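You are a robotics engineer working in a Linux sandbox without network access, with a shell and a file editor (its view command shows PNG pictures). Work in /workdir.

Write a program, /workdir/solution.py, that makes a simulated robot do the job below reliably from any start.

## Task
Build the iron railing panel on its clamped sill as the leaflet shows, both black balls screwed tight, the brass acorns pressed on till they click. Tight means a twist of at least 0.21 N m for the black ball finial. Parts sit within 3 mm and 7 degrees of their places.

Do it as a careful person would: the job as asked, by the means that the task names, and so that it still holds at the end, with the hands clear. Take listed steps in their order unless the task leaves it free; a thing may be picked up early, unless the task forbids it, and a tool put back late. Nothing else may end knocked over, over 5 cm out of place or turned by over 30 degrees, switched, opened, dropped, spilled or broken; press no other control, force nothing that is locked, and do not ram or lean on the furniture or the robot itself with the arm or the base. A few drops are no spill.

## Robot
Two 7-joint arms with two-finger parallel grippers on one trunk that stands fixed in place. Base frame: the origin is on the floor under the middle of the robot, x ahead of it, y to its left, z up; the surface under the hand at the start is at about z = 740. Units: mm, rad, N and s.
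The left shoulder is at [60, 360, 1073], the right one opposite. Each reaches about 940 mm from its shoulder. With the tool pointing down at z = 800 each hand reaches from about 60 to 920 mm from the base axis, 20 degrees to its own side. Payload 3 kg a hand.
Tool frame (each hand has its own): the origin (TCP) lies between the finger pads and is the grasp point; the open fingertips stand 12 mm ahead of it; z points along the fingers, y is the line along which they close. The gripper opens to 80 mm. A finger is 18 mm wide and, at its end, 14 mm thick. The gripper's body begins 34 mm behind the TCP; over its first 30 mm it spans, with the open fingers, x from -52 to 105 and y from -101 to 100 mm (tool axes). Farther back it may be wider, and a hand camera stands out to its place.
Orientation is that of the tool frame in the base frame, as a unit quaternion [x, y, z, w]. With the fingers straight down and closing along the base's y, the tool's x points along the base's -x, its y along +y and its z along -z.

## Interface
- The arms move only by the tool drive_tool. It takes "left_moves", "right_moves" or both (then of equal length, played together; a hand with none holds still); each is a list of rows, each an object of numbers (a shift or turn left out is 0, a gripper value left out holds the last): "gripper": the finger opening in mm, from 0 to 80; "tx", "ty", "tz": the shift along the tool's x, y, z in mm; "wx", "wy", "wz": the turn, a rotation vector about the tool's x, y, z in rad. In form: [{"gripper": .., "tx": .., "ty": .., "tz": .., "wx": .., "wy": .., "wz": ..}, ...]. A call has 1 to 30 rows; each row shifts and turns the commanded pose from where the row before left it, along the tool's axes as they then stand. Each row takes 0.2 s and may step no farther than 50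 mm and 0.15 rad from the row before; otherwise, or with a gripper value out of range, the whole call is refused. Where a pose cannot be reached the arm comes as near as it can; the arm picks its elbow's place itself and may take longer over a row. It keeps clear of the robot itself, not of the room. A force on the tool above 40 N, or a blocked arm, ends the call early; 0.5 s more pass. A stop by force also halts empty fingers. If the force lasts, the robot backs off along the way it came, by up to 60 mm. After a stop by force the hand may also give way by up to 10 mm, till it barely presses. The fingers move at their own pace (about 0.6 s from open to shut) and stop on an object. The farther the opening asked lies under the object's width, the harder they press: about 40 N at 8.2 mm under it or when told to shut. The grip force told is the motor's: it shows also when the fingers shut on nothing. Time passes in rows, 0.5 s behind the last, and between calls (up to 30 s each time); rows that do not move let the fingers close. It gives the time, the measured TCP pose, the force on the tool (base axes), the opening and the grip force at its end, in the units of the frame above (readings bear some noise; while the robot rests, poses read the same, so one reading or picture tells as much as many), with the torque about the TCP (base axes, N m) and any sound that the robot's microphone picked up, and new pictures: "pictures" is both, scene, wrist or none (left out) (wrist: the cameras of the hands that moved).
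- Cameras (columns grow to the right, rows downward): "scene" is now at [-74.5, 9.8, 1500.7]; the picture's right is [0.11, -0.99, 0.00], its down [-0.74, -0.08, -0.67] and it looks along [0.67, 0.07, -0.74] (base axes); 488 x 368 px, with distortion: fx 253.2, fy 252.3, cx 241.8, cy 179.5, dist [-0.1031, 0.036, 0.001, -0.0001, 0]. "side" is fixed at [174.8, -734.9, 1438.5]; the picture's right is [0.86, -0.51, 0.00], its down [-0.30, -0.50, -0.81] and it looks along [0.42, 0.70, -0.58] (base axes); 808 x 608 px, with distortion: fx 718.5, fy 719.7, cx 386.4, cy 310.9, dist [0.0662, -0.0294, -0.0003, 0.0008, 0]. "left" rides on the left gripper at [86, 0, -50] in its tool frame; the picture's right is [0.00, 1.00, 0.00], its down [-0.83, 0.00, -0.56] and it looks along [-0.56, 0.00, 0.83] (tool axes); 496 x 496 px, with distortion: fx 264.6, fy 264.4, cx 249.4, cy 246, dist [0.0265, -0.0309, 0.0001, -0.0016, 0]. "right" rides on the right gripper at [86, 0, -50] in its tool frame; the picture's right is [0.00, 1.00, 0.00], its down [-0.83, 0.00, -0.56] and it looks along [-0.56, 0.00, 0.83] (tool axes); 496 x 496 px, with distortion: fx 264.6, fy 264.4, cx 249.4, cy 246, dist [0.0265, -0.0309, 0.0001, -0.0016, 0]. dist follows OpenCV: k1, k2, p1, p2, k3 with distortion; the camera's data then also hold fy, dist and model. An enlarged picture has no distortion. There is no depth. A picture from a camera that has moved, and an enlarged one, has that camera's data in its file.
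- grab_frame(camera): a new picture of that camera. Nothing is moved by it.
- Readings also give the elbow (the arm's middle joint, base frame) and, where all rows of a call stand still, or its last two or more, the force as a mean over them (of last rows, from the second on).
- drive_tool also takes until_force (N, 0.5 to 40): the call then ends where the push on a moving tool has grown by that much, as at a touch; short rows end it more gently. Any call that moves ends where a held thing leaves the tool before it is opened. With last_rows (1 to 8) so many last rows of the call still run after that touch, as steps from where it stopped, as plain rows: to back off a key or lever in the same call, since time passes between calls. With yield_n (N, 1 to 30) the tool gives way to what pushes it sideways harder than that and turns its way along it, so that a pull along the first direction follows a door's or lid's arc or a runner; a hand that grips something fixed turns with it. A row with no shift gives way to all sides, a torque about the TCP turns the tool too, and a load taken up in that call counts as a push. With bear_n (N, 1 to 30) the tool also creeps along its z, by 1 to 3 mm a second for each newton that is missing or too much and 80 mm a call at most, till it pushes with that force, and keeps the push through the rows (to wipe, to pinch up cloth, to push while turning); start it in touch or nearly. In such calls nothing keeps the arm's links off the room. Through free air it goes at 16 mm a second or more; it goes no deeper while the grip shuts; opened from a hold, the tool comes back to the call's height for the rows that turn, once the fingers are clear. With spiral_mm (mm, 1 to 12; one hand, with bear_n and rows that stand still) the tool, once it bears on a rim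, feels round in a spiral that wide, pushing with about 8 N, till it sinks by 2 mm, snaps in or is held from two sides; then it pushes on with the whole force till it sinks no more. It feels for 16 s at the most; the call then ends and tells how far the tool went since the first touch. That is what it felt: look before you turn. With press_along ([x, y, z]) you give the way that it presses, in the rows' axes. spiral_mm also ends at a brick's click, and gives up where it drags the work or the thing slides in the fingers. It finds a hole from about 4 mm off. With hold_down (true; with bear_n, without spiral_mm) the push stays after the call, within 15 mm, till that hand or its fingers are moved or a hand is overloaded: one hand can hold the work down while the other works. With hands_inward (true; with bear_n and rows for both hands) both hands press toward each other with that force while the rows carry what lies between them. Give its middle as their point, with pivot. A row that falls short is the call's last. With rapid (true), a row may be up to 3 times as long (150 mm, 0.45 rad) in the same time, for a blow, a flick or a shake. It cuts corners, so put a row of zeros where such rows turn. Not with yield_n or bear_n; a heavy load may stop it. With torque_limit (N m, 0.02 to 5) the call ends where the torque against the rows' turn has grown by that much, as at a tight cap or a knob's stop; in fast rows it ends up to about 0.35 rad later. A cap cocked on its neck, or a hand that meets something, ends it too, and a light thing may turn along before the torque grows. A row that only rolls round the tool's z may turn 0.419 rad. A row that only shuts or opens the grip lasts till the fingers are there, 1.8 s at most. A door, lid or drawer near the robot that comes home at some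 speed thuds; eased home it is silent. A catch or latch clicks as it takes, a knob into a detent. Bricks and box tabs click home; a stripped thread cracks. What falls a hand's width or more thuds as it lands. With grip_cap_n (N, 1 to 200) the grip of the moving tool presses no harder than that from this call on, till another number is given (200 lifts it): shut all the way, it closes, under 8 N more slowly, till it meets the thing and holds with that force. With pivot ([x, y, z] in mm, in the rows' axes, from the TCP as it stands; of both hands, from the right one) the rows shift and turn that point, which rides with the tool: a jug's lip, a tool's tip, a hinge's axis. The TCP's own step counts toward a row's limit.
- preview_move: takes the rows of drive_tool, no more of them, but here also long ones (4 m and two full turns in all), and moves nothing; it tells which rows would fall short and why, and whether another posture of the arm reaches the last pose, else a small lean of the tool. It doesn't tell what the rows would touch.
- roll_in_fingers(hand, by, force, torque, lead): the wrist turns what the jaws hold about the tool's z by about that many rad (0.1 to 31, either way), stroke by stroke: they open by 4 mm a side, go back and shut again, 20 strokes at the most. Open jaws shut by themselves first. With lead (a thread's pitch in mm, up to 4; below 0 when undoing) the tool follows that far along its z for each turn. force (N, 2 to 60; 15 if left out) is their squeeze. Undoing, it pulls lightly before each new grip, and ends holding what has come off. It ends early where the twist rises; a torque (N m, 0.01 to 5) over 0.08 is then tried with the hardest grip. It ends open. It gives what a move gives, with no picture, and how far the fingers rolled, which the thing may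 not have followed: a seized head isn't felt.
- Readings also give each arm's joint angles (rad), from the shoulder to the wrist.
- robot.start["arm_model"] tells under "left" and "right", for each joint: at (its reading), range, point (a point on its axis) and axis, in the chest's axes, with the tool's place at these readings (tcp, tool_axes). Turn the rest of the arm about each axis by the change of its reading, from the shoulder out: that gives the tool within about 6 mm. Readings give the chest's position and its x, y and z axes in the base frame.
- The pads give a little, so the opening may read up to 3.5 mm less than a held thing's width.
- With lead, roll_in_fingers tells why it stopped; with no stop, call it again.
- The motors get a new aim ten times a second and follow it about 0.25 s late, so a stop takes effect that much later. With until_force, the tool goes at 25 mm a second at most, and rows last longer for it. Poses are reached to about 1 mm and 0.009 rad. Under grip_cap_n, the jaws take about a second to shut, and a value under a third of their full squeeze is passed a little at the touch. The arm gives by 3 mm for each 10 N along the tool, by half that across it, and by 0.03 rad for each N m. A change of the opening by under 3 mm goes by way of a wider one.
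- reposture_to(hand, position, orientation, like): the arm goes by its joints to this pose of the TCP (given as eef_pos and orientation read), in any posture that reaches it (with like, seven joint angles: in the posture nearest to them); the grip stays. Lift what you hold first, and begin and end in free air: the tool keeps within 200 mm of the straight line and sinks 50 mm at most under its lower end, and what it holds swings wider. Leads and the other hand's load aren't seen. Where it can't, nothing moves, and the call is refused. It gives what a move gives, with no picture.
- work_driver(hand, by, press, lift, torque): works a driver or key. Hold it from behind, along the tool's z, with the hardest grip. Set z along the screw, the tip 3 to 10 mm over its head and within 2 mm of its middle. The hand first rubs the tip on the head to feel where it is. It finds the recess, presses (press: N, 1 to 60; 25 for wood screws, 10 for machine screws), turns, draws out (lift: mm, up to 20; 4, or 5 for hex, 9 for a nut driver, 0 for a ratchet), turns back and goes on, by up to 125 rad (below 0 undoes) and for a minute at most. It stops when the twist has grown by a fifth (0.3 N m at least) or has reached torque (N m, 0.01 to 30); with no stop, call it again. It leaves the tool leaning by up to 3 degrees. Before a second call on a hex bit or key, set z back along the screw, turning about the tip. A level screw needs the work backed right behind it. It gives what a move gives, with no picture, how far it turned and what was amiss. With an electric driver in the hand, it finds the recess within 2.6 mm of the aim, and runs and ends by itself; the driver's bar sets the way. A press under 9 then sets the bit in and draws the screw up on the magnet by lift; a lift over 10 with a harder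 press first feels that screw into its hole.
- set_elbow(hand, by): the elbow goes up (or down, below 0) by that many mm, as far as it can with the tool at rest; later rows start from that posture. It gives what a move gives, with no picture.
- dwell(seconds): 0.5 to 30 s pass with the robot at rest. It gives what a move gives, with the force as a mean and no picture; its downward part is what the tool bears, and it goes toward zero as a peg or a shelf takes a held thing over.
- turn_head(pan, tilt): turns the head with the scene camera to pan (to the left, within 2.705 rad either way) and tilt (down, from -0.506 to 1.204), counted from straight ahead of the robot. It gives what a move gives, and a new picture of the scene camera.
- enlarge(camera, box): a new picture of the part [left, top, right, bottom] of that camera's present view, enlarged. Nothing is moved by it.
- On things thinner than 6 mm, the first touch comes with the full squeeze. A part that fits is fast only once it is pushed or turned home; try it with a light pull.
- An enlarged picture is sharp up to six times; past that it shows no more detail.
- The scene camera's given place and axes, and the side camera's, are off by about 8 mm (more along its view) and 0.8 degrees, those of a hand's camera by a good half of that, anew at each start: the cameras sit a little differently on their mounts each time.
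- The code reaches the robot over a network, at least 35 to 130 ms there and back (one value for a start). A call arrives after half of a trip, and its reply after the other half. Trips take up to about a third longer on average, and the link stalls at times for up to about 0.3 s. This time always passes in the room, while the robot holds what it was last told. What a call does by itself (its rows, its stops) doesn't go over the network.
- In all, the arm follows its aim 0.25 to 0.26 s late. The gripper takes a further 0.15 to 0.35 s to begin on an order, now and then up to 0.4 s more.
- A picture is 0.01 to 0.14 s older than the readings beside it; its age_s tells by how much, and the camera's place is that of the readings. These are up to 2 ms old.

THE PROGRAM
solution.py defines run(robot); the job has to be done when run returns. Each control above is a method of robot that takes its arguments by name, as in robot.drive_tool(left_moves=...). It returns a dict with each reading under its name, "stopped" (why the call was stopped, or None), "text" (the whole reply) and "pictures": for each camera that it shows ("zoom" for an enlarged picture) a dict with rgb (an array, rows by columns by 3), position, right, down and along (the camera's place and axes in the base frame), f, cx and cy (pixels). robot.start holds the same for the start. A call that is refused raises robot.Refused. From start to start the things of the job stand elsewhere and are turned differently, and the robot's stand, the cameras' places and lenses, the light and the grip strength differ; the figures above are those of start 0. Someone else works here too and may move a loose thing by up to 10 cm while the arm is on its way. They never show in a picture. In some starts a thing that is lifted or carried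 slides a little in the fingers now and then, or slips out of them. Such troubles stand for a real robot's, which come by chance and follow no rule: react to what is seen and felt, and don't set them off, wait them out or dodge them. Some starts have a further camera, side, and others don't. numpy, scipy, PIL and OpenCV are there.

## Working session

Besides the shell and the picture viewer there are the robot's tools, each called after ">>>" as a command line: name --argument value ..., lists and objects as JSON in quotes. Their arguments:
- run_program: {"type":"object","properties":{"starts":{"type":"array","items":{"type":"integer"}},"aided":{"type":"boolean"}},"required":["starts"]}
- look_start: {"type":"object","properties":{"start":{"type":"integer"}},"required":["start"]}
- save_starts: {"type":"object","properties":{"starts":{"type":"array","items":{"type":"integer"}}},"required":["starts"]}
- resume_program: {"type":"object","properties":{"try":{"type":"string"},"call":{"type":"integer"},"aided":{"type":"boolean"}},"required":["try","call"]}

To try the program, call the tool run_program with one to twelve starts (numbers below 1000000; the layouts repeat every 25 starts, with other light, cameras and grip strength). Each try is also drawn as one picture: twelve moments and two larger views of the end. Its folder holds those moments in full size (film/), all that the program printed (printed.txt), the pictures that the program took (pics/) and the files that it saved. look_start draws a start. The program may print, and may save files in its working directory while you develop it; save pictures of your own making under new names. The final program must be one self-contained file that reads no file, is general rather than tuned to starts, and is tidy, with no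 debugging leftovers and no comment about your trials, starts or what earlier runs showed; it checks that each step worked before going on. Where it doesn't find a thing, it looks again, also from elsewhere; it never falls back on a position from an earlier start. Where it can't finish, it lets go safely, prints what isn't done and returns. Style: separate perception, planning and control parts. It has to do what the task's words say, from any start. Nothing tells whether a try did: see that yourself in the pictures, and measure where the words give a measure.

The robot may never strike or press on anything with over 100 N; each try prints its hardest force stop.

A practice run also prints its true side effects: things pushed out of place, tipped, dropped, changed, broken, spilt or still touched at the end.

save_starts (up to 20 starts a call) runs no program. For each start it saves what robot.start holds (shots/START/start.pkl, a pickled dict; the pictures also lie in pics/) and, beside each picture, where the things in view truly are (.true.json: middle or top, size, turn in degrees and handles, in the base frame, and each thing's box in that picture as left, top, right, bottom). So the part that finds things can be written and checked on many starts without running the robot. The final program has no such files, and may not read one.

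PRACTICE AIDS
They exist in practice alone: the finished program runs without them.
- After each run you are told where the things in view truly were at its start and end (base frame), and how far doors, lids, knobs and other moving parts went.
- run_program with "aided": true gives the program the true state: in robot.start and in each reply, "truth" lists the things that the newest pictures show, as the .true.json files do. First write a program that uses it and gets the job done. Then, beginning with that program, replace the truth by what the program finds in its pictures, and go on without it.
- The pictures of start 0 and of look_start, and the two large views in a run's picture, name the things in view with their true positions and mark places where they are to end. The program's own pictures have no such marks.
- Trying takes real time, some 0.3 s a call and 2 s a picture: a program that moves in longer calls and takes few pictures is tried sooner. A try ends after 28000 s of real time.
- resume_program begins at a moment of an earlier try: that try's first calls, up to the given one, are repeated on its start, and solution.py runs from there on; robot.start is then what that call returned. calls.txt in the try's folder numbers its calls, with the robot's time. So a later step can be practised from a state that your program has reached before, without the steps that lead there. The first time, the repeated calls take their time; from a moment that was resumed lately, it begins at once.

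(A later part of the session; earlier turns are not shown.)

```bash
cd /workdir; cat src/50_control.py src/55_mover.py
```

```text
# ======================================================================
# Control
# ======================================================================

class Rig:
    """The robot and its newest readings."""

    def __init__(self, robot):
        self.robot = robot
        self.readings = dict(robot.start)
        self.sounds = []
        chest = np.array(robot.start["chest axes"], float)
        chest = pose(robot.start["chest position"], axes_from(chest[2], chest[1]))
        self.arms = {side: Arm(self, side, Chain(robot.start["arm_model"][side], chest)) for side in SIDES}

    def call(self, control, **arguments):
        try:
            reply = getattr(self.robot, control)(**arguments)
        except self.robot.Refused as refusal:
            raise Balked(f"the robot refused {control}: {refusal}") from refusal
        self.readings.update(reply)
        self.sounds += [line for line in reply["text"].splitlines() if line.startswith("heard")]
        for arm in self.arms.values():
            arm.refresh()
        return reply


class Arm:
    """Moves one hand and keeps track of its commanded pose."""

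    def __init__(self, rig, side, chain):
        self.rig, self.side = rig, side
        self.limb = Limb(chain, np.array(self.reading("joint angles")), self.tool)
        self.aim = self.seen_at = self.tool
        self.moved = False
        self.part = None
        self.grasp = None
        self.held_gap = 0.0

    def reading(self, name):
        return self.rig.readings[f"{self.side}_{name}"]

    def refresh(self):
        self.limb.joints = np.array(self.reading("joint angles"))
        self.limb.tool, self.limb.opening = self.tool, self.gap

    @property
    def tool(self):
        return pose(self.reading("eef_pos"), Rotation.from_quat(self.reading("orientation")).as_matrix())

    @property
    def gap(self):
        return float(self.reading("finger_gap"))

    @property
    def force(self):
        return np.array(self.reading("wrist_force"), float)

    @property
    def torque(self):
        return np.array(self.reading("wrist_torque"), float)

    def drive(self, rows, **options):
        self.moved = True
        return self.rig.call("drive_tool", **{f"{self.side}_moves": rows}, **options)

    def glide(self, goal, step=30.0, turn=0.1, **options):
        """Goes straight to the goal in rows of `step` mm; returns why it was stopped, or None."""
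        line = sampled_line([self.aim, goal], step, turn)
        for first in range(0, len(line) - 1, 30):
            piece = line[first:first + 31]
            rows = []
            for a, b in zip(piece, piece[1:]):
                change = inverse(a) @ b
                values = np.r_[change[:3, 3], turn_vector(change[:3, :3])]
                rows.append(dict(zip(("tx", "ty", "tz", "wx", "wy", "wz"), map(float, values))))
            self.aim = piece[-1]
            reply = self.drive(rows, **options)
            if reply["stopped"]:
                self.aim = self.tool
                return reply["stopped"]
        return None

    def settle(self):
        """Lets the last move die away."""
        if self.moved:
            self.rig.call("dwell", seconds=0.5)
            for arm in self.rig.arms.values():
                arm.moved = False

    def check(self, stopped):
        """Raises if the held part has slipped, or if a free move was stopped."""
        if self.part is not None and abs(self.gap - self.held_gap) > 4:
            self.held_gap = self.gap
            raise Trouble(f"the {self.part.shape.name} has slipped in the {self.side} hand")
        if stopped:
            raise Trouble(f"the {self.side} arm was stopped: {stopped}")

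    def swing(self, joints, tool=None):
        """Goes by the joints to a posture, in halves where the robot will not do it at once."""
        chain = self.limb.chain
        goal = chain.tools(joints)[0] if tool is None else tool
        start = self.limb.joints
        if np.abs(joints - start).max() <= 1.6:
            try:
                reply = self.rig.call("reposture_to", hand=self.side, position=goal[:3, 3].tolist(),
                                      orientation=Rotation.from_matrix(goal[:3, :3]).as_quat().tolist(),
                                      like=[float(q) for q in joints])
            except Balked:
                if np.abs(joints - start).max() < 0.25:
                    raise
            else:
                self.moved = True
                self.aim = self.tool if reply["stopped"] else goal
                return reply["stopped"]
        return self.swing((start + joints) / 2) or self.swing(joints, tool)

    def set_fingers(self, opening, **options):
        return self.drive([{"gripper": float(opening)}], **options)

    def open_wide(self):
        if self.gap < 70:
            self.set_fingers(80)

    def note_load(self):
        """Tells the planner what hangs in the hand."""
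        self.limb.load = (Boxes.spanning([]) if self.part is None
                          else self.part.shape.boxes.placed(inverse(self.grasp.hold)))

    def lower(self, goal, force, beyond=3.0, step=4.0):
        """Goes down through the goal till it touches; returns how far over the goal it ended."""
        self.glide(shifted(goal, -EZ * beyond), step, until_force=force)
        self.check(None)
        return self.tool[2, 3] - goal[2, 3]

    def rise(self, height, step=12.0, **options):
        return self.glide(shifted(self.aim, EZ * height), step, **options)

    def rise_clear(self, plan):
        """Goes back up to the height at which the plan began."""
        self.check(self.rise(plan.tools[0][2, 3] - self.aim[2, 3]))

    def roll(self, by, torque):
        """Turns what stands between the fingers along its thread; returns how far, and why that ended early."""
        reply = self.rig.call("roll_in_fingers", hand=self.side, by=by, force=20.0, torque=torque,
                              lead=float(np.sign(by)) * THREAD_PITCH)
        self.aim, self.moved = self.tool, True
        return abs(float(reply["fingers rolled"])), reply["stopped"]

    def twist(self, angle):
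        """Turns about the tool's z; returns the torque with which it then turns what it holds."""
        self.glide(self.aim @ turned(EZ * angle))
        return float(-self.torque @ self.tool[:3, 2])
ARMS_APART = 38.0
NEAR_PARKING = ((330, 345, 1130), (390, 345, 1130), (330, 290, 1130))
FAR_PARKING = ((230, 560, 1160), (230, 480, 1160), (230, 400, 1200))


class Mover:
    """Plans and makes the arms' free moves among the things on the bench."""

    def __init__(self, rig):
        self.rig, self.arms = rig, rig.arms
        self.planner = Planner({side: arm.limb for side, arm in rig.arms.items()})
        self.bench = None
        self.unseen = Boxes.spanning([(300, 1500, -1500, 1500, 0, 1000), ROBOT_PLATE, HEAD_POLE])

    def surroundings(self, skip=()):
        return Boxes.joined([self.unseen] + ([self.bench.obstacles(skip)] if self.bench else []))

    def obstacles(self, side, skip=()):
        return Boxes.joined([self.surroundings(skip), self.planner.body(OTHER[side]).grown(8)])

    def crowded(self, side, plan):
        """Whether the other arm stands where the plan takes this one."""
        ahead = [plan.joints]
        for tool in plan.tools[1:]:
            ahead.append(self.arms[side].limb.chain.solve(tool, ahead[-1])[0][0])
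        return self.planner.room(side, np.array(ahead), self.planner.body(OTHER[side])).min() < ARMS_APART

    def try_go(self, side, plan):
        """Travels to the plan's first pose if there is a way, with the other arm sent aside where need be."""
        if not self.crowded(side, plan) and self.travel(side, plan, 0):
            return True
        for spots in (NEAR_PARKING, FAR_PARKING):
            self.park(OTHER[side], spots)
            if not self.crowded(side, plan) and self.travel(side, plan):
                return True
        return False

    def go(self, side, plan):
        if not self.try_go(side, plan):
            raise Trouble(f"no free way for the {side} arm")

    def travel(self, side, plan, patience=300):
        """Goes to the plan's first pose if there is a free way; a held part stays over the table if it can."""
        arm, obstacles, route = self.arms[side], self.obstacles(side), None
        if arm.part is not None:
            route = self.planner.route(side, plan.joints, obstacles, min(patience, 60), self.bench.inside)
        if arm.part is None or patience:
            route = route or self.planner.route(side, plan.joints, obstacles, patience)
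        try:
            for joints in route or ():
                arm.check(arm.swing(joints, plan.tools[0] if joints is route[-1] else None))
        except Balked:
            return False
        return route is not None

    def back_off(self, side):
        """Rises till the hand and its load are in free air, if they are not."""
        arm = self.arms[side]
        obstacles = self.obstacles(side)
        tools = np.array([shifted(arm.tool, EZ * height) for height in range(0, 200, 10)])
        free = self.planner.hand_room(side, tools, obstacles, Boxes.joined([arm.limb.hand(), finger_boxes(80)])) > TRAVEL_ROOM
        if free.any() and not free[0]:
            arm.check(arm.rise(10.0 * free.argmax(), until_force=20.0))

    def park(self, side, spots=NEAR_PARKING):
        """Sends the arm to wait at one of the spots on its own side; tells whether it got there."""
        arm, outward = self.arms[side], 1 if side == "left" else -1
        places = np.array(spots, float) * (1, outward, 1)
        if arm.part is not None:
            places = [self.bench.point(-110, outward * aside, 340) for aside in (330, 250)]
        if min(np.linalg.norm(arm.tool[:3, 3] - place) for place in places) < 20:
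            return True
        options = [(abs(heading) + rank, [pose(place, tool_down(heading))], None)
                   for rank, place in enumerate(places) for heading in (0, 0.8, -0.8)]
        plan = self.planner.choose(side, options, self.obstacles(side))
        return plan is not None and self.travel(side, plan)
```

```bash
cd /workdir; cat src/75_hands.py
```

```text
# ======================================================================
# The job: taking, putting down and fitting a part
# ======================================================================

STUD_SHOWING, PIN_SHOWING = 11.0, 13.0
SNUG, TIGHT, LOOSENING = 0.15, 0.3, 0.7
SHORTEST_RUN, EASING, LAST_TURN = 18.0, 0.9, 1.7


class Hands:
    """The hands' work on one part at a time."""

    def __init__(self, mover, lookout, transfers):
        self.mover, self.lookout, self.transfers = mover, lookout, transfers
        self.arms, self.bench = mover.arms, mover.bench

    def take(self, part, transfer):
        """Grips the part and lifts it into free air."""
        arm, grasp = self.arms[transfer.side], transfer.grasp
        self.mover.go(arm.side, transfer.taking)
        if not self.lookout.still_there(part, arm.side):
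            part.views = []
            raise Trouble(f"the {part.shape.name} is no longer where it was")
        part.views = []
        tool = part.frame @ grasp.hold
        height = transfer.taking.tools[0][2, 3] - tool[2, 3]
        arm.set_fingers(min(80.0, grasp.width + 2 * transfer.play))
        near = grasp.run_up(tool)
        arm.check(arm.glide(shifted(near, EZ * (height + tool[2, 3] - near[2, 3]))))
        short = arm.lower(near, 5.0, beyond=0.0, step=5.0)
        if grasp.hooked and short < 2.5:
            short = arm.lower(tool, 3.0, beyond=0.0, step=2.0)
        if short < 2.5:
            arm.set_fingers(0)
        log('grip', part.shape.name, arm.side, 'short %.1f gap %.1f of %.1f' % (short, arm.gap, grasp.width), arm.force, 'lean %.2f' % lean_of(tool))
        if short >= 2.5 or not -4.0 < arm.gap - grasp.width < (2.5 if grasp.square else 5.0) and (grasp.square or arm.gap < 6):
            arm.set_fingers(min(80.0, grasp.width + 2 * transfer.play))
            arm.rise_clear(transfer.taking)
            part.failed.append(grasp.hold)
            raise Trouble(f"the fingers did not close on the {part.shape.name} as they should")
        arm.part, arm.held_gap, part.state = part, arm.gap, "held"
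        arm.grasp = Grasp(self.centred(inverse(part.frame) @ arm.tool, grasp.hold), grasp.width,
                          square=grasp.square, hooked=grasp.hooked)
        arm.note_load()
        part.failed.append(grasp.hold)
        arm.check(arm.rise(height))
        part.failed.pop()

    def drag(self, part, side, plan):
        """Draws a part that the fingers cannot get round toward open table, under their tips."""
        arm, shift = self.arms[side], plan.tools[2][:3, 3] - plan.tools[1][:3, 3]
        self.mover.go(side, plan)
        part.views = []
        arm.set_fingers(0)
        if abs(arm.lower(plan.tools[1], 3.0, beyond=6.0, step=3.0)) < 5.0:
            touch = arm.tool
            log('drag', part.shape.name, self.bench.local(part.middle), shift, arm.force, 'lean %.2f' % lean_of(touch))
            arm.glide(shifted(arm.aim, shift), 3.0, bear_n=9.0, until_force=22.0, press_along=(-touch[2, :3]).tolist())
            arm.aim = arm.tool
            log('  dragged', arm.force, arm.tool[:3, 3] - touch[:3, 3])
            part.frame = self.bench.rested(part.shape, shifted(part.frame, arm.tool[:3, 3] - touch[:3, 3]))
        arm.rise_clear(plan)

    @staticmethod
    def centred(hold, planned):
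        """The hold once the pads have drawn the part into the middle between them and turned it flat."""
        offset = inverse(planned) @ hold
        return nudged(planned, np.r_[offset[:3, 3] * (1, 0, 1), turn_vector(offset[:3, :3]) * (0, 1, 0)])

    def work_space(self, arm, plan):
        """The boxes that the arm needs on its way down."""
        low = arm.limb.chain.solve(plan.tools[-1], arm.limb.joints)[0][0]
        return self.mover.planner.body(arm.side, np.linspace(arm.limb.joints, low, 3), with_load=False)

    def line_up(self, arm, berths):
        """Brings the held part over a berth and measures it there; returns the plan and the berth."""
        for _ in range(3):
            landing = self.transfers.landing(arm.side, arm.part, arm.grasp, berths)
            if landing is None:
                break
            plan, berth = landing
            self.mover.go(arm.side, plan)
            before = arm.grasp.hold
            if not self.lookout.measure_held(arm, self.work_space(arm, plan)):
                raise Trouble(f"the {arm.part.shape.name} could not be made out in the fingers")
            arm.note_load()
            distance, angle = apart(before, arm.grasp.hold)
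            if distance < 2.5 and angle < 0.06:
                goal = berth.frame @ arm.grasp.hold
                arm.check(arm.glide(shifted(goal, EZ * (plan.tools[0][2, 3] - plan.tools[1][2, 3]))))
                return landing
        raise Trouble(f"the {arm.part.shape.name} cannot be put in as it is held")

    def let_go(self, arm, plan, frame):
        """Opens the fingers round the part, which is to stay in this pose, and rises into free air."""
        arm.set_fingers(min(80.0, arm.grasp.width + 2 * plan.tag))
        self.hand_over(arm, frame)
        arm.rise_clear(plan)

    @staticmethod
    def hand_over(arm, frame):
        """Notes that the part rests in this pose and no longer on the hand."""
        arm.part.frame, arm.part.state, arm.part.views = frame, "loose", []
        arm.part = None
        arm.note_load()

    def set_down(self, arm, berths):
        """Lays the held part on the table; tells whether the hand gets to one of the berths."""
        landing = self.transfers.landing(arm.side, arm.part, arm.grasp, berths)
        if landing is None or not self.mover.try_go(arm.side, landing[0]):
            return False
        plan, berth = landing
        short = arm.lower(plan.tools[1], 3.0, beyond=4.0, step=3.0)
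        log('set down', arm.part.shape.name, self.bench.local(berth.frame[:3, 3]), 'short %.1f' % short)
        self.let_go(arm, plan, berth.frame)
        return True

    def insert(self, arm, berths):
        """Puts the held part's tenon into a hole; returns the berth."""
        for _ in range(3):
            plan, berth = self.line_up(arm, berths)
            goal = berth.frame @ arm.grasp.hold
            short = arm.lower(goal, 8.0, step=3.0)
            log('insert', arm.part.shape.name, self.bench.local(berth.frame[:3, 3]), 'short %.1f' % short, arm.force, 'lean %.2f' % lean_of(goal))
            if short <= 2.5:
                self.let_go(arm, plan, berth.frame)
                return berth
            arm.rise_clear(plan)
        raise Trouble(f"the {arm.part.shape.name} did not go into its hole")

    def lay_rail(self, arm, berths):
        """Lowers the rail over the pins and studs onto the shoulders; returns the berth."""
        for _ in range(3):
            plan, berth = self.line_up(arm, berths)
            goal = berth.frame @ arm.grasp.hold
            log('rail before', arm.force, arm.torque)
            short = arm.lower(goal, 4.0, step=2.0)
            log('rail short %.1f' % short, arm.force, arm.torque, arm.tool[:3, 3] - goal[:3, 3])
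            if short <= 2.5:
                self.let_go(arm, plan, berth.frame)
                return berth
            arm.rise_clear(plan)
        raise Trouble("the rail did not go over the pins")

    def reach_round(self, part, turn=0.0):
        """Brings an open hand down round a finial on the panel, with room to turn it; returns the arm and its plan."""
        grip = self.transfers.top_grip(part, turn)
        if grip is None:
            raise Trouble(f"no hand gets to the {part.shape.name} on the panel")
        arm, plan = self.arms[grip[0]], grip[1]
        self.mover.park(OTHER[arm.side])
        arm.set_fingers(FINIAL_WIDTH + 2 * PLAYS[-1])
        self.mover.go(arm.side, plan)
        if arm.lower(plan.tools[1], 5.0, beyond=0.0, step=5.0) > 2.5:
            arm.rise_clear(plan)
            raise Trouble(f"the fingers did not pass the {part.shape.name}")
        return arm, plan

    def screw_on(self, arm, berths):
        """Sets the ball on its stud and runs it down to just short of snug; returns the berth."""
        ball = arm.part
        for _ in range(3):
            plan, berth = self.line_up(arm, berths)
            self.mover.park(OTHER[arm.side])
            goal = berth.frame @ arm.grasp.hold
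            short = arm.lower(goal, 4.0, step=2.0)
            log('ball short %.1f' % short, arm.force, arm.torque, arm.tool[:3, 3] - goal[:3, 3])
            if short < STUD_SHOWING - 1.0:
                self.hand_over(arm, berth.frame)
                turn = self.run_down(arm, goal)
                if turn < SHORTEST_RUN:
                    arm.roll(-turn - np.pi, LOOSENING)
                    self.run_down(arm, goal)
                self.ease(arm, ball, plan)
                return berth
            arm.rise_clear(plan)
        raise Trouble("the ball did not go onto its stud")

    def screw_afresh(self, ball):
        """Brings a ball that is anywhere on its stud to just short of snug."""
        arm, plan = self.reach_round(ball)
        self.run_down(arm, plan.tools[1])
        self.ease(arm, ball, plan)

    def ease(self, arm, ball, plan):
        """Turns the ball back off the rail and leaves it."""
        arm.roll(-EASING, LOOSENING)
        self.leave_ball(arm, ball, plan)

    @staticmethod
    def leave_ball(arm, ball, plan):
        """Notes that the ball's flats stand as the open fingers do, and rises."""
        ball.frame = pose(ball.frame[:3, 3], rotation(EZ * heading_of(arm.tool)))
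        arm.rise_clear(plan)

    @staticmethod
    def run_down(arm, goal):
        """Rolls the ball down its thread till it is snug; returns the angle."""
        total = 0.0
        for _ in range(6):
            turn, stopped = arm.roll(31.0, SNUG)
            total += turn
            log('  rolled', arm.tool[:3, 3] - goal[:3, 3], stopped, turn, turn_vector(goal[:3, :3].T @ arm.tool[:3, :3]))
            if stopped:
                return total
            spin = turn_vector(goal[:3, :3].T @ arm.tool[:3, :3])[2]
            arm.check(arm.glide(goal @ turned(EZ * spin), 2.0))
            opening = arm.gap
            arm.set_fingers(0)
            there = abs(arm.gap - FINIAL_WIDTH) < 4
            arm.set_fingers(opening)
            if not there:
                raise Trouble("the ball is no longer on its stud")
        raise Trouble("the ball does not run down its thread")

    def square_up(self, post):
        """Pinches the post's flat faces, which turns it square in its hole; tells whether a hand got to it."""
        grip = self.transfers.side_grip(post)
        if grip is None:
            return False
        arm, plan = self.arms[grip[0]], grip[1]
        opening = POST_WIDTH + 2 * PLAYS[-1]
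        arm.set_fingers(opening)
        if not self.mover.try_go(arm.side, plan):
            return False
        reached = arm.glide(plan.tools[1], 5.0, until_force=6.0) is None
        if reached:
            arm.set_fingers(0)
            log('  squared', arm.side, arm.gap, arm.force, arm.torque, 'lean %.2f' % lean_of(arm.tool))
            arm.set_fingers(opening)
        arm.check(arm.glide(plan.tools[0], 12.0))
        return reached

    def tighten(self, ball, post):
        """Screws a ball that is just short of snug tight, with its post square in the hole.

        The post goes round with the ball as far as its tenon lets it, and is clamped once the
        ball is snug. So it is squared first, and pressed down on the sill through the last turn."""
        turn = self.lookout.turn_of(post)
        turn = -TENON_PLAY if turn is None else turn
        if abs(turn) > 0.03 and self.square_up(post):
            ball.frame = ball.frame @ turned(-EZ * turn)
        arm, plan = self.reach_round(ball, LAST_TURN)
        opening = arm.gap
        arm.set_fingers(0)
        tight = abs(arm.gap - FINIAL_WIDTH) < 4 and self.twist_tight(arm)
        arm.set_fingers(opening)
        self.leave_ball(arm, ball, plan)
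        if not tight:
            raise Trouble("the ball did not come tight")

    @staticmethod
    def twist_tight(arm):
        """Turns the gripped ball snug under a push, then on by small steps; tells whether the wrist feels it tight."""
        grip = arm.aim
        idle = np.mean([arm.twist(0.0) for _ in range(3)])
        arm.rise(-4.0, 2.0)
        log('  pushing', arm.force, arm.gap, idle)
        arm.glide(arm.aim @ turned(EZ * (LAST_TURN - 0.4)), turn=0.045, torque_limit=SNUG)
        log('  snug', arm.force, arm.torque, apart(grip, arm.tool))
        arm.rise(grip[2, 3] - arm.aim[2, 3], 2.0)
        twists = [0.0]
        while np.mean(twists[-3:]) < TIGHT and len(twists) < 30:
            twists.append(arm.twist(0.02) - idle)
        log('  twists', arm.force, np.array(twists))
        return np.mean(twists[-3:]) >= TIGHT

    def press_on(self, arm, berths):
        """Presses the acorn onto its pin till it clicks; returns the berth."""
        for _ in range(3):
            plan, berth = self.line_up(arm, berths)
            goal = berth.frame @ arm.grasp.hold
            arm.rig.sounds.clear()
            short = arm.lower(goal, 6.0, step=2.0)
            log('acorn short %.1f' % short, arm.force, arm.torque, arm.tool[:3, 3] - goal[:3, 3], arm.rig.sounds)
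            if short < PIN_SHOWING - 4 and self.clicks(arm, goal):
                self.let_go(arm, plan, berth.frame)
                return berth
            arm.rise_clear(plan)
        raise Trouble("the acorn did not click onto its pin")

    def press_home(self, acorn):
        """Presses down an acorn that stands on its pin."""
        arm, plan = self.reach_round(acorn)
        opening = arm.gap
        arm.rig.sounds.clear()
        arm.set_fingers(0)
        home = abs(arm.gap - FINIAL_WIDTH) < 4 and self.clicks(arm, plan.tools[1])
        arm.set_fingers(opening)
        arm.rise_clear(plan)
        if not home:
            raise Trouble("the acorn did not click onto its pin")

    def clicks(self, arm, goal):
        """Presses the acorn in the fingers down; tells whether it was heard to click, or else holds."""
        short = arm.lower(goal, 20.0, beyond=10.0, step=1.0)
        log('  pressed short %.1f' % short, arm.force, arm.rig.sounds)
        return any("snap" in sound or "click" in sound for sound in arm.rig.sounds) or self.holds_fast(arm, goal)

    @staticmethod
    def holds_fast(arm, goal):
        """Whether the held part stays in its seat under a light pull."""
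        arm.glide(goal, 2.0)
        fast = arm.glide(shifted(goal, EZ * 6), 1.0, until_force=4.0) is not None
        if fast:
            arm.lower(goal, 10.0, step=1.0)
        return fast
```

```bash
cd /workdir; cat src/60_eyes.py src/70_setup.py
```

```text
OVERVIEW_SPOTS = ((-70, -390), (130, -390), (130, -60), (-70, -30), (-70, 60), (130, 60), (130, 400), (-70, 400))


def in_place(shape, frame, place):
    """Whether a part posed so sits in the place."""
    offset = frame[:3, 3] - place[:3, 3]
    lean = np.linalg.norm(np.cross(frame[:3, 2], place[:3, 2]))
    return (np.linalg.norm(offset[:2]) < (3.5 if shape in FINIALS else 2.5) and abs(offset[2]) < 2.5
            and lean < (0.02 if shape is RAIL else 0.1))


class Eyes:
    """Aims the cameras and turns their pictures into views."""

    def __init__(self, rig, mover):
        self.rig, self.mover, self.arms = rig, mover, rig.arms
        self.lenses = {name: picture_view(picture, np.eye(4)) for name, picture in rig.robot.start["pictures"].items()}
        self.mounts = {side: np.eye(4) for side in SIDES}
        self.offsets = {side: [] for side in SIDES}
        self.whites = {}
        self.level = 740.0

    def offset(self, side):
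        """By how much the places told with a hand's pictures lie off its readings."""
        return np.mean(self.offsets[side], axis=0) if self.offsets[side] else np.zeros(3)

    def camera(self, side, tool=None):
        return (self.arms[side].tool if tool is None else tool) @ CAMERA_MOUNT @ self.mounts[side]

    def robot_boxes(self, side=None):
        """The robot's boxes and the dark ones among them, as a camera of this hand is to mask them."""
        solid, dark = [], [Boxes.spanning([ROBOT_PLATE])]
        for name, arm in self.arms.items():
            pads = [(-9.5, 9.5, s * (arm.gap / 2 - 1), s * (arm.gap / 2 + 9), -6.5, 12.8) for s in (-1, 1)]
            if name == side:
                solid.append(Boxes.joined([finger_boxes(arm.gap), Boxes.spanning([(-24, 24, -104, 104, -100, -33)])])
                             .placed(arm.tool))
            else:
                solid.append(self.mover.planner.body(name, with_load=False))
                pads += [(-53, -20, -18, 18, -83, -44), (70, 110, -15, 15, -80, -43), (20, 80, -8, 8, -98, -62)]
            dark.append(Boxes.spanning(pads).placed(arm.tool))
        return Boxes.joined(solid), Boxes.joined(dark)

    def view_of(self, name, picture, frame):
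        view = picture_view(picture, frame, robot=self.robot_boxes(name))
        grid = np.stack(np.meshgrid(np.arange(4, view.width, 8), np.arange(4, view.height, 8)), axis=-1).reshape(-1, 2)
        rays = view.rays(grid)
        points = view.eye + rays * ((view.eye[2] - self.level) / np.maximum(-rays[:, 2], 1e-3))[:, None]
        bench = self.mover.bench
        if bench is None:
            bare = (np.abs(points[:, :2] - (550, 0)) < (200, 450)).all(axis=1)
        else:
            things = Boxes.joined([bench.thing_boxes().grown(8), view.robot[0]])
            bare = (bench.inside(points) > 10) & (ray_hits(view.eye, rays, things) > 1e5)
        white = table_colour(view.image[grid[bare, 1], grid[bare, 0]])
        if white is not None:
            self.whites.setdefault(name, []).append(white)
        if name not in self.whites:
            raise Trouble(f"the {name} camera does not show the table")
        view.image /= np.median(self.whites[name], axis=0).astype(np.float32)
        return view

    def scene(self, pan=None, tilt=None):
        reply = (self.rig.call("grab_frame", camera="scene") if pan is None
                 else self.rig.call("turn_head", pan=pan, tilt=tilt))
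        picture = reply["pictures"]["scene"]
        return self.view_of("scene", picture, picture_frame(picture))

    def take(self, side, point=None, half=None):
        """A view by this hand's camera, enlarged to `half` mm round the point."""
        arm = self.arms[side]
        for each in self.arms.values():
            each.settle()
        lens = self.lenses[side]
        lens.frame = self.camera(side)
        size = lens.width if point is None else int(np.clip(2 * half * lens.scale(point), 90, lens.width))
        if size > 0.85 * lens.width:
            reply = self.rig.call("grab_frame", camera=side)
        else:
            left, top = np.clip(lens.project(point) - size / 2, 0, (lens.width - size, lens.height - size)).astype(int)
            reply = self.rig.call("enlarge", camera=side, box=[int(left), int(top), int(left + size), int(top + size)])
        picture = next(iter(reply["pictures"].values()))
        told = picture_frame(picture)
        self.offsets[side].append((told @ inverse(CAMERA_MOUNT))[:3, 3] - arm.tool[:3, 3])
        given = shifted(told, -self.offset(side))
        arm.seen_at = given @ inverse(CAMERA_MOUNT)
        view = self.view_of(side, picture, given @ self.mounts[side])
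        view.told = told
        return view

    def viewpoint(self, point, distance, heading, lean):
        """The tool pose whose camera looks at the point, leaning from straight down toward the heading."""
        axes = rotation(EZ * heading) @ rotation(EY * (CAMERA_TILT - lean)) @ tool_down(0)
        return pose(point - axes @ (CAMERA_MOUNT[:3, 3] + distance * CAMERA_MOUNT[:3, 2]), axes)


class Lookout:
    """Takes the hands' cameras to where they can find and measure the parts."""

    def __init__(self, mover, eyes):
        self.mover, self.eyes, self.arms = mover, eyes, mover.arms

    @property
    def bench(self):
        return self.mover.bench

    def free_sides(self, point):
        """The empty hands, the nearer one first."""
        return sorted((side for side, arm in self.arms.items() if arm.part is None),
                      key=lambda side: np.linalg.norm(point - self.arms[side].limb.chain.points[1]))

    def look(self, point, half, options, obstacles, sides=None, gently=False):
        """A view of the point from the best of the options, as a list that is empty if no hand gets there.

        `gently` leaves the other arm where it is."""
        for side in sides or self.free_sides(point):
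            self.arms[side].open_wide()
            plan = self.mover.planner.choose(side, options, obstacles)
            if plan is not None and (self.mover.travel(side, plan, 100) if gently else self.mover.try_go(side, plan)):
                return [self.eyes.take(side, point, half)]
        return []

    def overview(self, point, sides=None, lean=0.1):
        """A wide view down on this point, as a list of one or none."""
        options = [(abs(tip) * 3 + abs(heading) + (distance - 380) / 60,
                    [self.eyes.viewpoint(point, distance, heading, lean + tip)], None)
                   for tip in (0, 0.2, 0.4, -0.2) for heading in (0, 0.6, -0.6) for distance in (380, 440)]
        return self.look(point, 270, options, self.mover.surroundings(), sides)

    def clearness(self, eye, thing, screens, backdrops):
        """How much of the thing an eye would see, and against a ground of another colour."""
        way = thing.points[::max(1, len(thing.shape.points) // 24)] - eye
        if thing.shape in UPRIGHTS:
            way = apply(thing.frame, [(0, 0, z) for z in range(-20, 150, 10)]) - eye
        length = np.linalg.norm(way, axis=1)
        rays = way / length[:, None]
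        ground = eye + rays * ((eye[2] - self.bench.level) / np.maximum(-rays[:, 2], 1e-3))[:, None]
        clean = (ray_hits(eye, rays, backdrops) > 1e5) & (self.bench.inside(ground) > 0)
        return float(np.mean((ray_hits(eye, rays, screens) > length - 6) * (0.3 + 0.7 * clean)))

    def close_up(self, thing, earlier=(), beside=None):
        """A close view of the thing from another direction than the earlier views, as a list of one or none.

        With `beside`, the boxes that the other arm needs for its work, that arm is not disturbed."""
        point, reach = thing.middle, thing.shape.reach
        others = self.bench.present([thing])
        backdrops = Boxes.joined(t.boxes() for t in others if t.shape.colour == thing.shape.colour)
        screens = Boxes.joined([t.boxes() for t in others] + ([beside] if beside else []))
        obstacles = Boxes.joined([self.mover.surroundings()] + ([beside.grown(8)] if beside else []))
        nearest = max(150.0, 1.45 * reach)
        options = []
        for heading, lean in itertools.product(np.arange(-6, 6) * np.pi / 6, (0.9, 1.1, 0.6) if beside else (0.35, 0.65)):
            for farther in (0, 50, 120):
                tool = self.eyes.viewpoint(point, nearest + farther, heading, lean)
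                eye = apply(tool, CAMERA_MOUNT[:3, 3])
                alike = max((np.cos(angle_between(point - eye, point - view.eye)) ** 2 for view in earlier), default=0)
                options.append((5 * (1 - self.clearness(eye, thing, screens, backdrops)) + 3 * alike ** 2
                                + farther / 100 + 0.15 * abs(heading), [tool], None))
        return self.look(point, reach + 22, options, obstacles, gently=bool(beside))

    def inspect(self, part):
        """Measures a part from close by; it counts as missing if it is not there."""
        views, fit = [], Fit(part.frame, 0.0, 0.0)
        for count in range(3):
            views += self.close_up(part, views)
            if count:
                fit = self.bench.polish(part, views)
                if fit.good(0.7 if part.shape is ACORN else 0.8, 0.3) and (part.shape is not RAIL or count > 1):
                    break
        log('inspect', part.shape.name, [v.n for v in views], '%.2f %.2f' % (fit.seen, fit.match), self.bench.local(apply(fit.frame, part.shape.middle)), apart(fit.frame, part.frame))
        part.state = "missing"
        if not fit.good(0.72):
            again = self.bench.search(part.shape, views, part.middle, 30, part.shape.rests)
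            again = self.bench.polish(Thing(part.shape, again.frame), views) if again.good(0.4) else again
            log('  again %.2f %.2f' % (again.seen, again.match), self.bench.local(apply(again.frame, part.shape.middle)))
            fit = again if again.match > fit.match + 0.03 else fit
        if fit.good(0.55):
            part.frame, part.views, part.state = fit.frame, views, "loose"
        else:
            self.bench.mistakes.append((part.shape, part.middle))
        return part.state == "loose"

    def still_there(self, part, side):
        """Checks by one more picture that the part lies as it was measured, and refines its pose."""
        view = self.eyes.take(side, part.middle, part.shape.reach + 22)
        fit = fit_outline(part.shape, part.frame, self.bench.sights_of(part, [view]),
                          freedom_of((3, 3, 0), (0, 0, 0 if part.shape in (BAR, POST, ACORN) else 0.05)), 3.0)
        distance = np.linalg.norm(apply(fit.frame, part.shape.middle) - part.middle)
        log('still there', part.shape.name, view.n, '%.2f %.2f' % (fit.seen, fit.match), '%.1f' % distance)
        if fit.seen > 0.15 and (fit.match < 0.45 or distance > 3):
            return False
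        part.frame = self.bench.rested(part.shape, self.bench.refine(part, part.views + [view], 2.0, 0.05).frame)
        return True

    def seated(self, part, side=None):
        """Whether the part stands in the pose that it was left in; a hand that is over it looks first."""
        views = []
        if side is not None:
            self.arms[side].open_wide()
            views.append(self.eyes.take(side, part.middle, part.shape.reach + 22))
        freedom = without_spin(freedom_of(3.0, 0.04), part.shape, part.frame)
        for _ in range(3):
            views += self.close_up(part, views)
            fit = fit_outline(part.shape, part.frame, self.bench.sights_of(part, views), freedom, 4.0)
            log('seated?', part.shape.name, [v.n for v in views], '%.2f %.2f' % (fit.seen, fit.match), fit.frame[:3, 3] - part.frame[:3, 3], 'lean %.3f' % angle_between(fit.frame[:3, 2], part.frame[:3, 2]))
            if len(views) > 1 and fit.good(0.5) and in_place(part.shape, fit.frame, part.frame):
                return True
        return False

    def turn_of(self, post):
        """By how much a post of the panel stands turned in its hole, or None if that cannot be seen.

        It is seen from both sides of a face's normal, where the width of its outline tells most."""
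        point, views = apply(post.frame, (0, 0, 90)), []
        for askew in (-0.36, 0.36):
            options = [(abs(lean - 0.9) + distance / 100 + 2 * behind, [self.eyes.viewpoint(
                point, distance, heading_of(self.bench.frame) + np.pi * behind + askew, lean)], None)
                for lean in (0.9, 0.7, 0.55) for distance in (160, 210, 270) for behind in (0, 1)]
            views += self.look(point, 50, options, self.mover.surroundings())
        fit = fit_outline(POST, post.frame, self.bench.sights_of(post, views), freedom_of(1.5, (0.01, 0.01, 0.25)), 3.0)
        log('post turn', [v.n for v in views], '%.2f %.2f' % (fit.seen, fit.match), np.degrees(turn_vector(fit.frame[:3, :3] @ post.frame[:3, :3].T)))
        if len(views) < 2 or not fit.good(0.7):
            return None
        return float(np.clip(turn_vector(fit.frame[:3, :3] @ post.frame[:3, :3].T)[2], -TENON_PLAY, TENON_PLAY))

    def doubted(self, parts):
        """Those of the panel's parts that wide views of it do not show in their places."""
        views = [view for aside in (-70, 70) for view in self.overview(self.bench.point(0, aside, 90), lean=0.6)]
        fits = [self.bench.refine(part, views, 1.5, 0.02) for part in parts]
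        log('review', [v.n for v in views], [(p.shape.name, '%.2f %.2f' % (f.seen, f.match)) for p, f in zip(parts, fits)])
        return [part for part, fit in zip(parts, fits) if not (fit.good(0.5) and in_place(part.shape, fit.frame, part.frame))]

    def take_stock(self, views):
        """Notes which loose parts these views no longer show in their places, and looks for all that miss."""
        for part in [thing for thing in self.bench.things if thing.state == "loose"]:
            fit = judge(part.shape, part.frame, self.bench.sights_of(part, views))
            if fit.seen > 0.2 and fit.match < 0.45:
                log('gone', part.shape.name, self.bench.local(part.middle), fit.seen, fit.match)
                part.state = "missing"
        self.bench.locate(views)

    def survey(self, near=None):
        """Looks for the missing parts, first round a point and then over the whole table."""
        spots = [self.bench.point(x, y) for x, y in OVERVIEW_SPOTS]
        views = []
        if near is not None:
            x, y, _ = self.bench.local(near)
            for ahead, aside in ((-30, -70), (70, 70)):
                views += self.overview(self.bench.point(np.clip(x + ahead, -110, 200), np.clip(y + aside, -450, 450)))
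            self.take_stock(views)
        if near is None or any(thing.state == "missing" for thing in self.bench.things):
            for spot in spots:
                views += self.overview(spot)
            self.take_stock(views)

    def measure_held(self, arm, beside):
        """Measures how the part sits in the fingers, with this hand's camera and the other one."""
        part = arm.part
        part.frame = arm.tool @ inverse(arm.grasp.hold)
        views = [self.eyes.take(arm.side, part.middle, part.shape.reach + 18)]
        tool = arm.seen_at
        views += self.close_up(part, views, beside)
        arm.check(None)
        sights = self.bench.sights_of(part, views)
        start = tool @ inverse(arm.grasp.hold)
        freedom = without_spin(freedom_of((4, 1, 4), (0.04, 0.12, 0.04), tool[:3, :3]), part.shape, start)
        fit = fit_outline(part.shape, start, sights, freedom, 4.0)
        for slide, swivel in itertools.product((0, 8, 16), (0.15, -0.15, 0.35, -0.35, 0, 0.6, -0.6, 0.9, -0.9)):
            if not fit.good(0.65 if part.shape is ACORN else 0.75):
                moved = shifted(turned_about(start, tool[:3, 3], swivel * tool[:3, 1]), -EZ * slide)
                fit = max(fit, fit_outline(part.shape, moved, sights, freedom, 6.0), key=lambda each: each.match)
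        if part.shape in UPRIGHTS and not fit.good(0.9):
            fit = fit_either_way(part.shape, fit.frame, sights, freedom)
        if part.shape in FINIALS:
            unturned = fit_outline(part.shape, start, sights, freedom_of((4, 1, 4), 0.0, tool[:3, :3]), 4.0)
            log('  unturned %.2f' % unturned.match)
            fit = unturned if unturned.match > fit.match - 0.1 else fit
        log('held', part.shape.name, [v.n for v in views], '%.2f %.2f' % (fit.seen, fit.match), 'slide', tool[:3, :3].T @ (apply(fit.frame, arm.grasp.hold[:3, 3]) - tool[:3, 3]), 'turn', tool[:3, :3].T @ turn_vector(fit.frame[:3, :3] @ start[:3, :3].T) * 1000)
        if fit.good(0.5):
            arm.grasp.hold = inverse(fit.frame) @ tool
        return fit.good(0.5)
# ======================================================================
# The job: finding the bench and the parts
# ======================================================================

class Setup:
    """Finds the bench, sets the hand cameras true on the sill's holes, and takes the overview."""

    def __init__(self, mover, eyes, lookout):
        self.mover, self.eyes, self.lookout, self.arms = mover, eyes, lookout, mover.arms

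    def clear_view(self):
        for side, arm in self.arms.items():
            rise = 1070 - arm.tool[2, 3]
            if rise > 0:
                arm.check(arm.glide(shifted(arm.aim, EZ * rise)))
        for side in SIDES:
            self.mover.park(side)

    def find_bench(self):
        centre = np.array([550.0, 0.0, self.eyes.level])
        for pan, tilt in ((None, None), (0.0, 0.85), (0.35, 0.85), (-0.35, 0.85)):
            view = self.eyes.scene(pan, tilt)
            score, sill = find_sill(view, centre, (480, 600), np.arange(-1.56, 1.57, 0.06), 4.0)
            if score > 0.45:
                score, sill = find_sill(view, sill[:3, 3], 260, heading_of(sill) + np.arange(-0.08, 0.09, 0.01), 2.0)
                bench = Bench(sill)
                for shape, spot in ((LEAFLET, (290, 0)), (RACK, (0, 350))):
                    fit = bench.find_fixture(shape, [view], bench.point(*spot), 180, 0.6)
                    log(shape.name, bench.local(fit.frame[:3, 3]), '%.2f %.2f %.2f' % (heading_of(fit.frame), fit.seen, fit.match))
                    if fit.good(0.4, 0.3):
                        bench.things.append(Thing(shape, fit.frame, "fixed"))
                if len(bench.things) == 3:
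                    return bench
        raise Trouble("the sill, the leaflet and the rack were not all found")

    def guard_unseen(self, bench):
        """Keeps the arms over what may lie on the table, and off the roughly known tall things."""
        rack, leaflet = bench.of(RACK, "fixed")[0], bench.of(LEAFLET, "fixed")[0]
        self.mover.unseen = Boxes.joined([Boxes.spanning([(*BENCH_TOP, 0, 70)]).placed(bench.frame),
                                          Boxes.spanning([(-70, 70, -80, 80, 0, 190, 10)]).placed(rack.frame),
                                          leaflet.boxes().grown(25)])

    def shoot_sill(self, side, sill, stations):
        shots = []
        centre = apply(sill, (0, 0, SILL_HEIGHT))
        outward = 1 if side == "right" else -1
        for heading, lean, distance in stations:
            options = [(abs(turn) + 2 * abs(tip) + farther / 60,
                        [self.eyes.viewpoint(centre, distance + farther, outward * (heading + turn), lean + tip)], None)
                       for turn in (0, -0.3, -0.6) for tip in (0, -0.2, 0.2) for farther in (0, 40, 80)]
            plan = self.mover.planner.choose(side, options, self.mover.surroundings(), keep=2)
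            if plan is not None and self.mover.try_go(side, plan):
                shots.append(self.eyes.take(side, centre, 175 if distance < 300 else 250))
        return shots

    def calibrate_hand(self, side, bench):
        views = self.shoot_sill(side, bench.frame, [(0, 0.1, 340)])
        if not views:
            raise Trouble(f"the {side} hand cannot look at the sill")
        score, sill = find_sill(views[0], bench.frame[:3, 3], (110, 290),
                                heading_of(bench.frame) + np.arange(-0.06, 0.061, 0.01), 1.2)
        log('sill', side, score, sill[:3, 3], heading_of(sill))
        if score < 0.45:
            raise Trouble(f"the {side} camera does not show the sill")
        for stations in ([(0, 0.7, 210), (1.3, 0.55, 250), (2.3, 0.3, 220)],
                         [(-0.5, 0.4, 260), (0.7, 0.2, 220), (1.8, 0.6, 280)]):
            views += self.shoot_sill(side, sill, stations)
            result = calibrate([(view, shifted(view.told, -self.eyes.offset(side))) for view in views], sill)
            log('calibration', side, result and (result[0][:3, 3], turn_vector(result[0][:3, :3]) * 1000, result[1][:3, 3], heading_of(result[1]) * 1000, result[2]))
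            if result is not None and result[2] < 0.3:
                self.eyes.mounts[side] = result[0]
                return result[1]
        raise Trouble(f"the {side} camera could not be set true on the sill's holes")

    def place_fixtures(self, bench, views):
        for thing in bench.things[1:]:
            fit = bench.refine(thing, views, 25.0)
            if not fit.good(0.5, 0.02):
                thing.state = "missing"
                fit = max(fit, bench.find_fixture(thing.shape, views, thing.frame[:3, 3], 90, 0.6), key=lambda each: each.match)
                thing.state = "fixed"
            log(thing.shape.name, bench.local(fit.frame[:3, 3]), '%.3f %.2f %.2f' % (heading_of(fit.frame), fit.seen, fit.match))
            if fit.good(0.3, 0.02):
                thing.frame = fit.frame
        for shape, spot in ((BLOCK, (20, -335)), (BATTEN, (-140, -110)), (BATTEN, (-140, 110))):
            fit = bench.find_fixture(shape, views, bench.point(*spot), 50, 0.0)
            log(shape.name, bench.local(fit.frame[:3, 3]), '%.3f %.2f %.2f' % (heading_of(fit.frame), fit.seen, fit.match))
            if fit.good(0.35):
                bench.things.append(Thing(shape, fit.frame, "fixed"))

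    def place_parts(self, bench, views):
        rack = bench.of(RACK, "fixed")[0].frame
        uprights = [Thing(shape, rack @ pose(socket)) for shape, socket in RACK_SOCKETS]
        bench.things += uprights + [Thing(shape, np.eye(4), "missing") for shape in KIT]
        for part in uprights:
            part.frame = bench.refine(part, views, 3.0, 0.02).frame
        self.lookout.take_stock(views)

    def run(self):
        self.clear_view()
        bench = self.mover.bench = self.find_bench()
        self.guard_unseen(bench)
        rough, sills, views = bench.frame, [], []
        for side in ("right", "left"):
            sills.append(self.calibrate_hand(side, bench))
            bench.sill.frame = sills[-1]
            for x, y in sorted(OVERVIEW_SPOTS, key=lambda spot: abs(spot[1])):
                if (y > 0) == (side == "left"):
                    views += self.lookout.overview(bench.point(x, y), [side])
            self.mover.park(side)
        if apart(*sills)[0] > 3:
            raise Trouble("the two hands do not agree on the sill's place")
        bench.sill.frame = between(*sills, 0.5)
        for thing in bench.things[1:]:
            thing.frame = shifted(thing.frame, bench.frame[:3, 3] - rough[:3, 3])
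        self.eyes.level = bench.level
        self.place_fixtures(bench, views)
        self.place_parts(bench, views)
        self.mover.unseen = Boxes.spanning([])
        return bench
```

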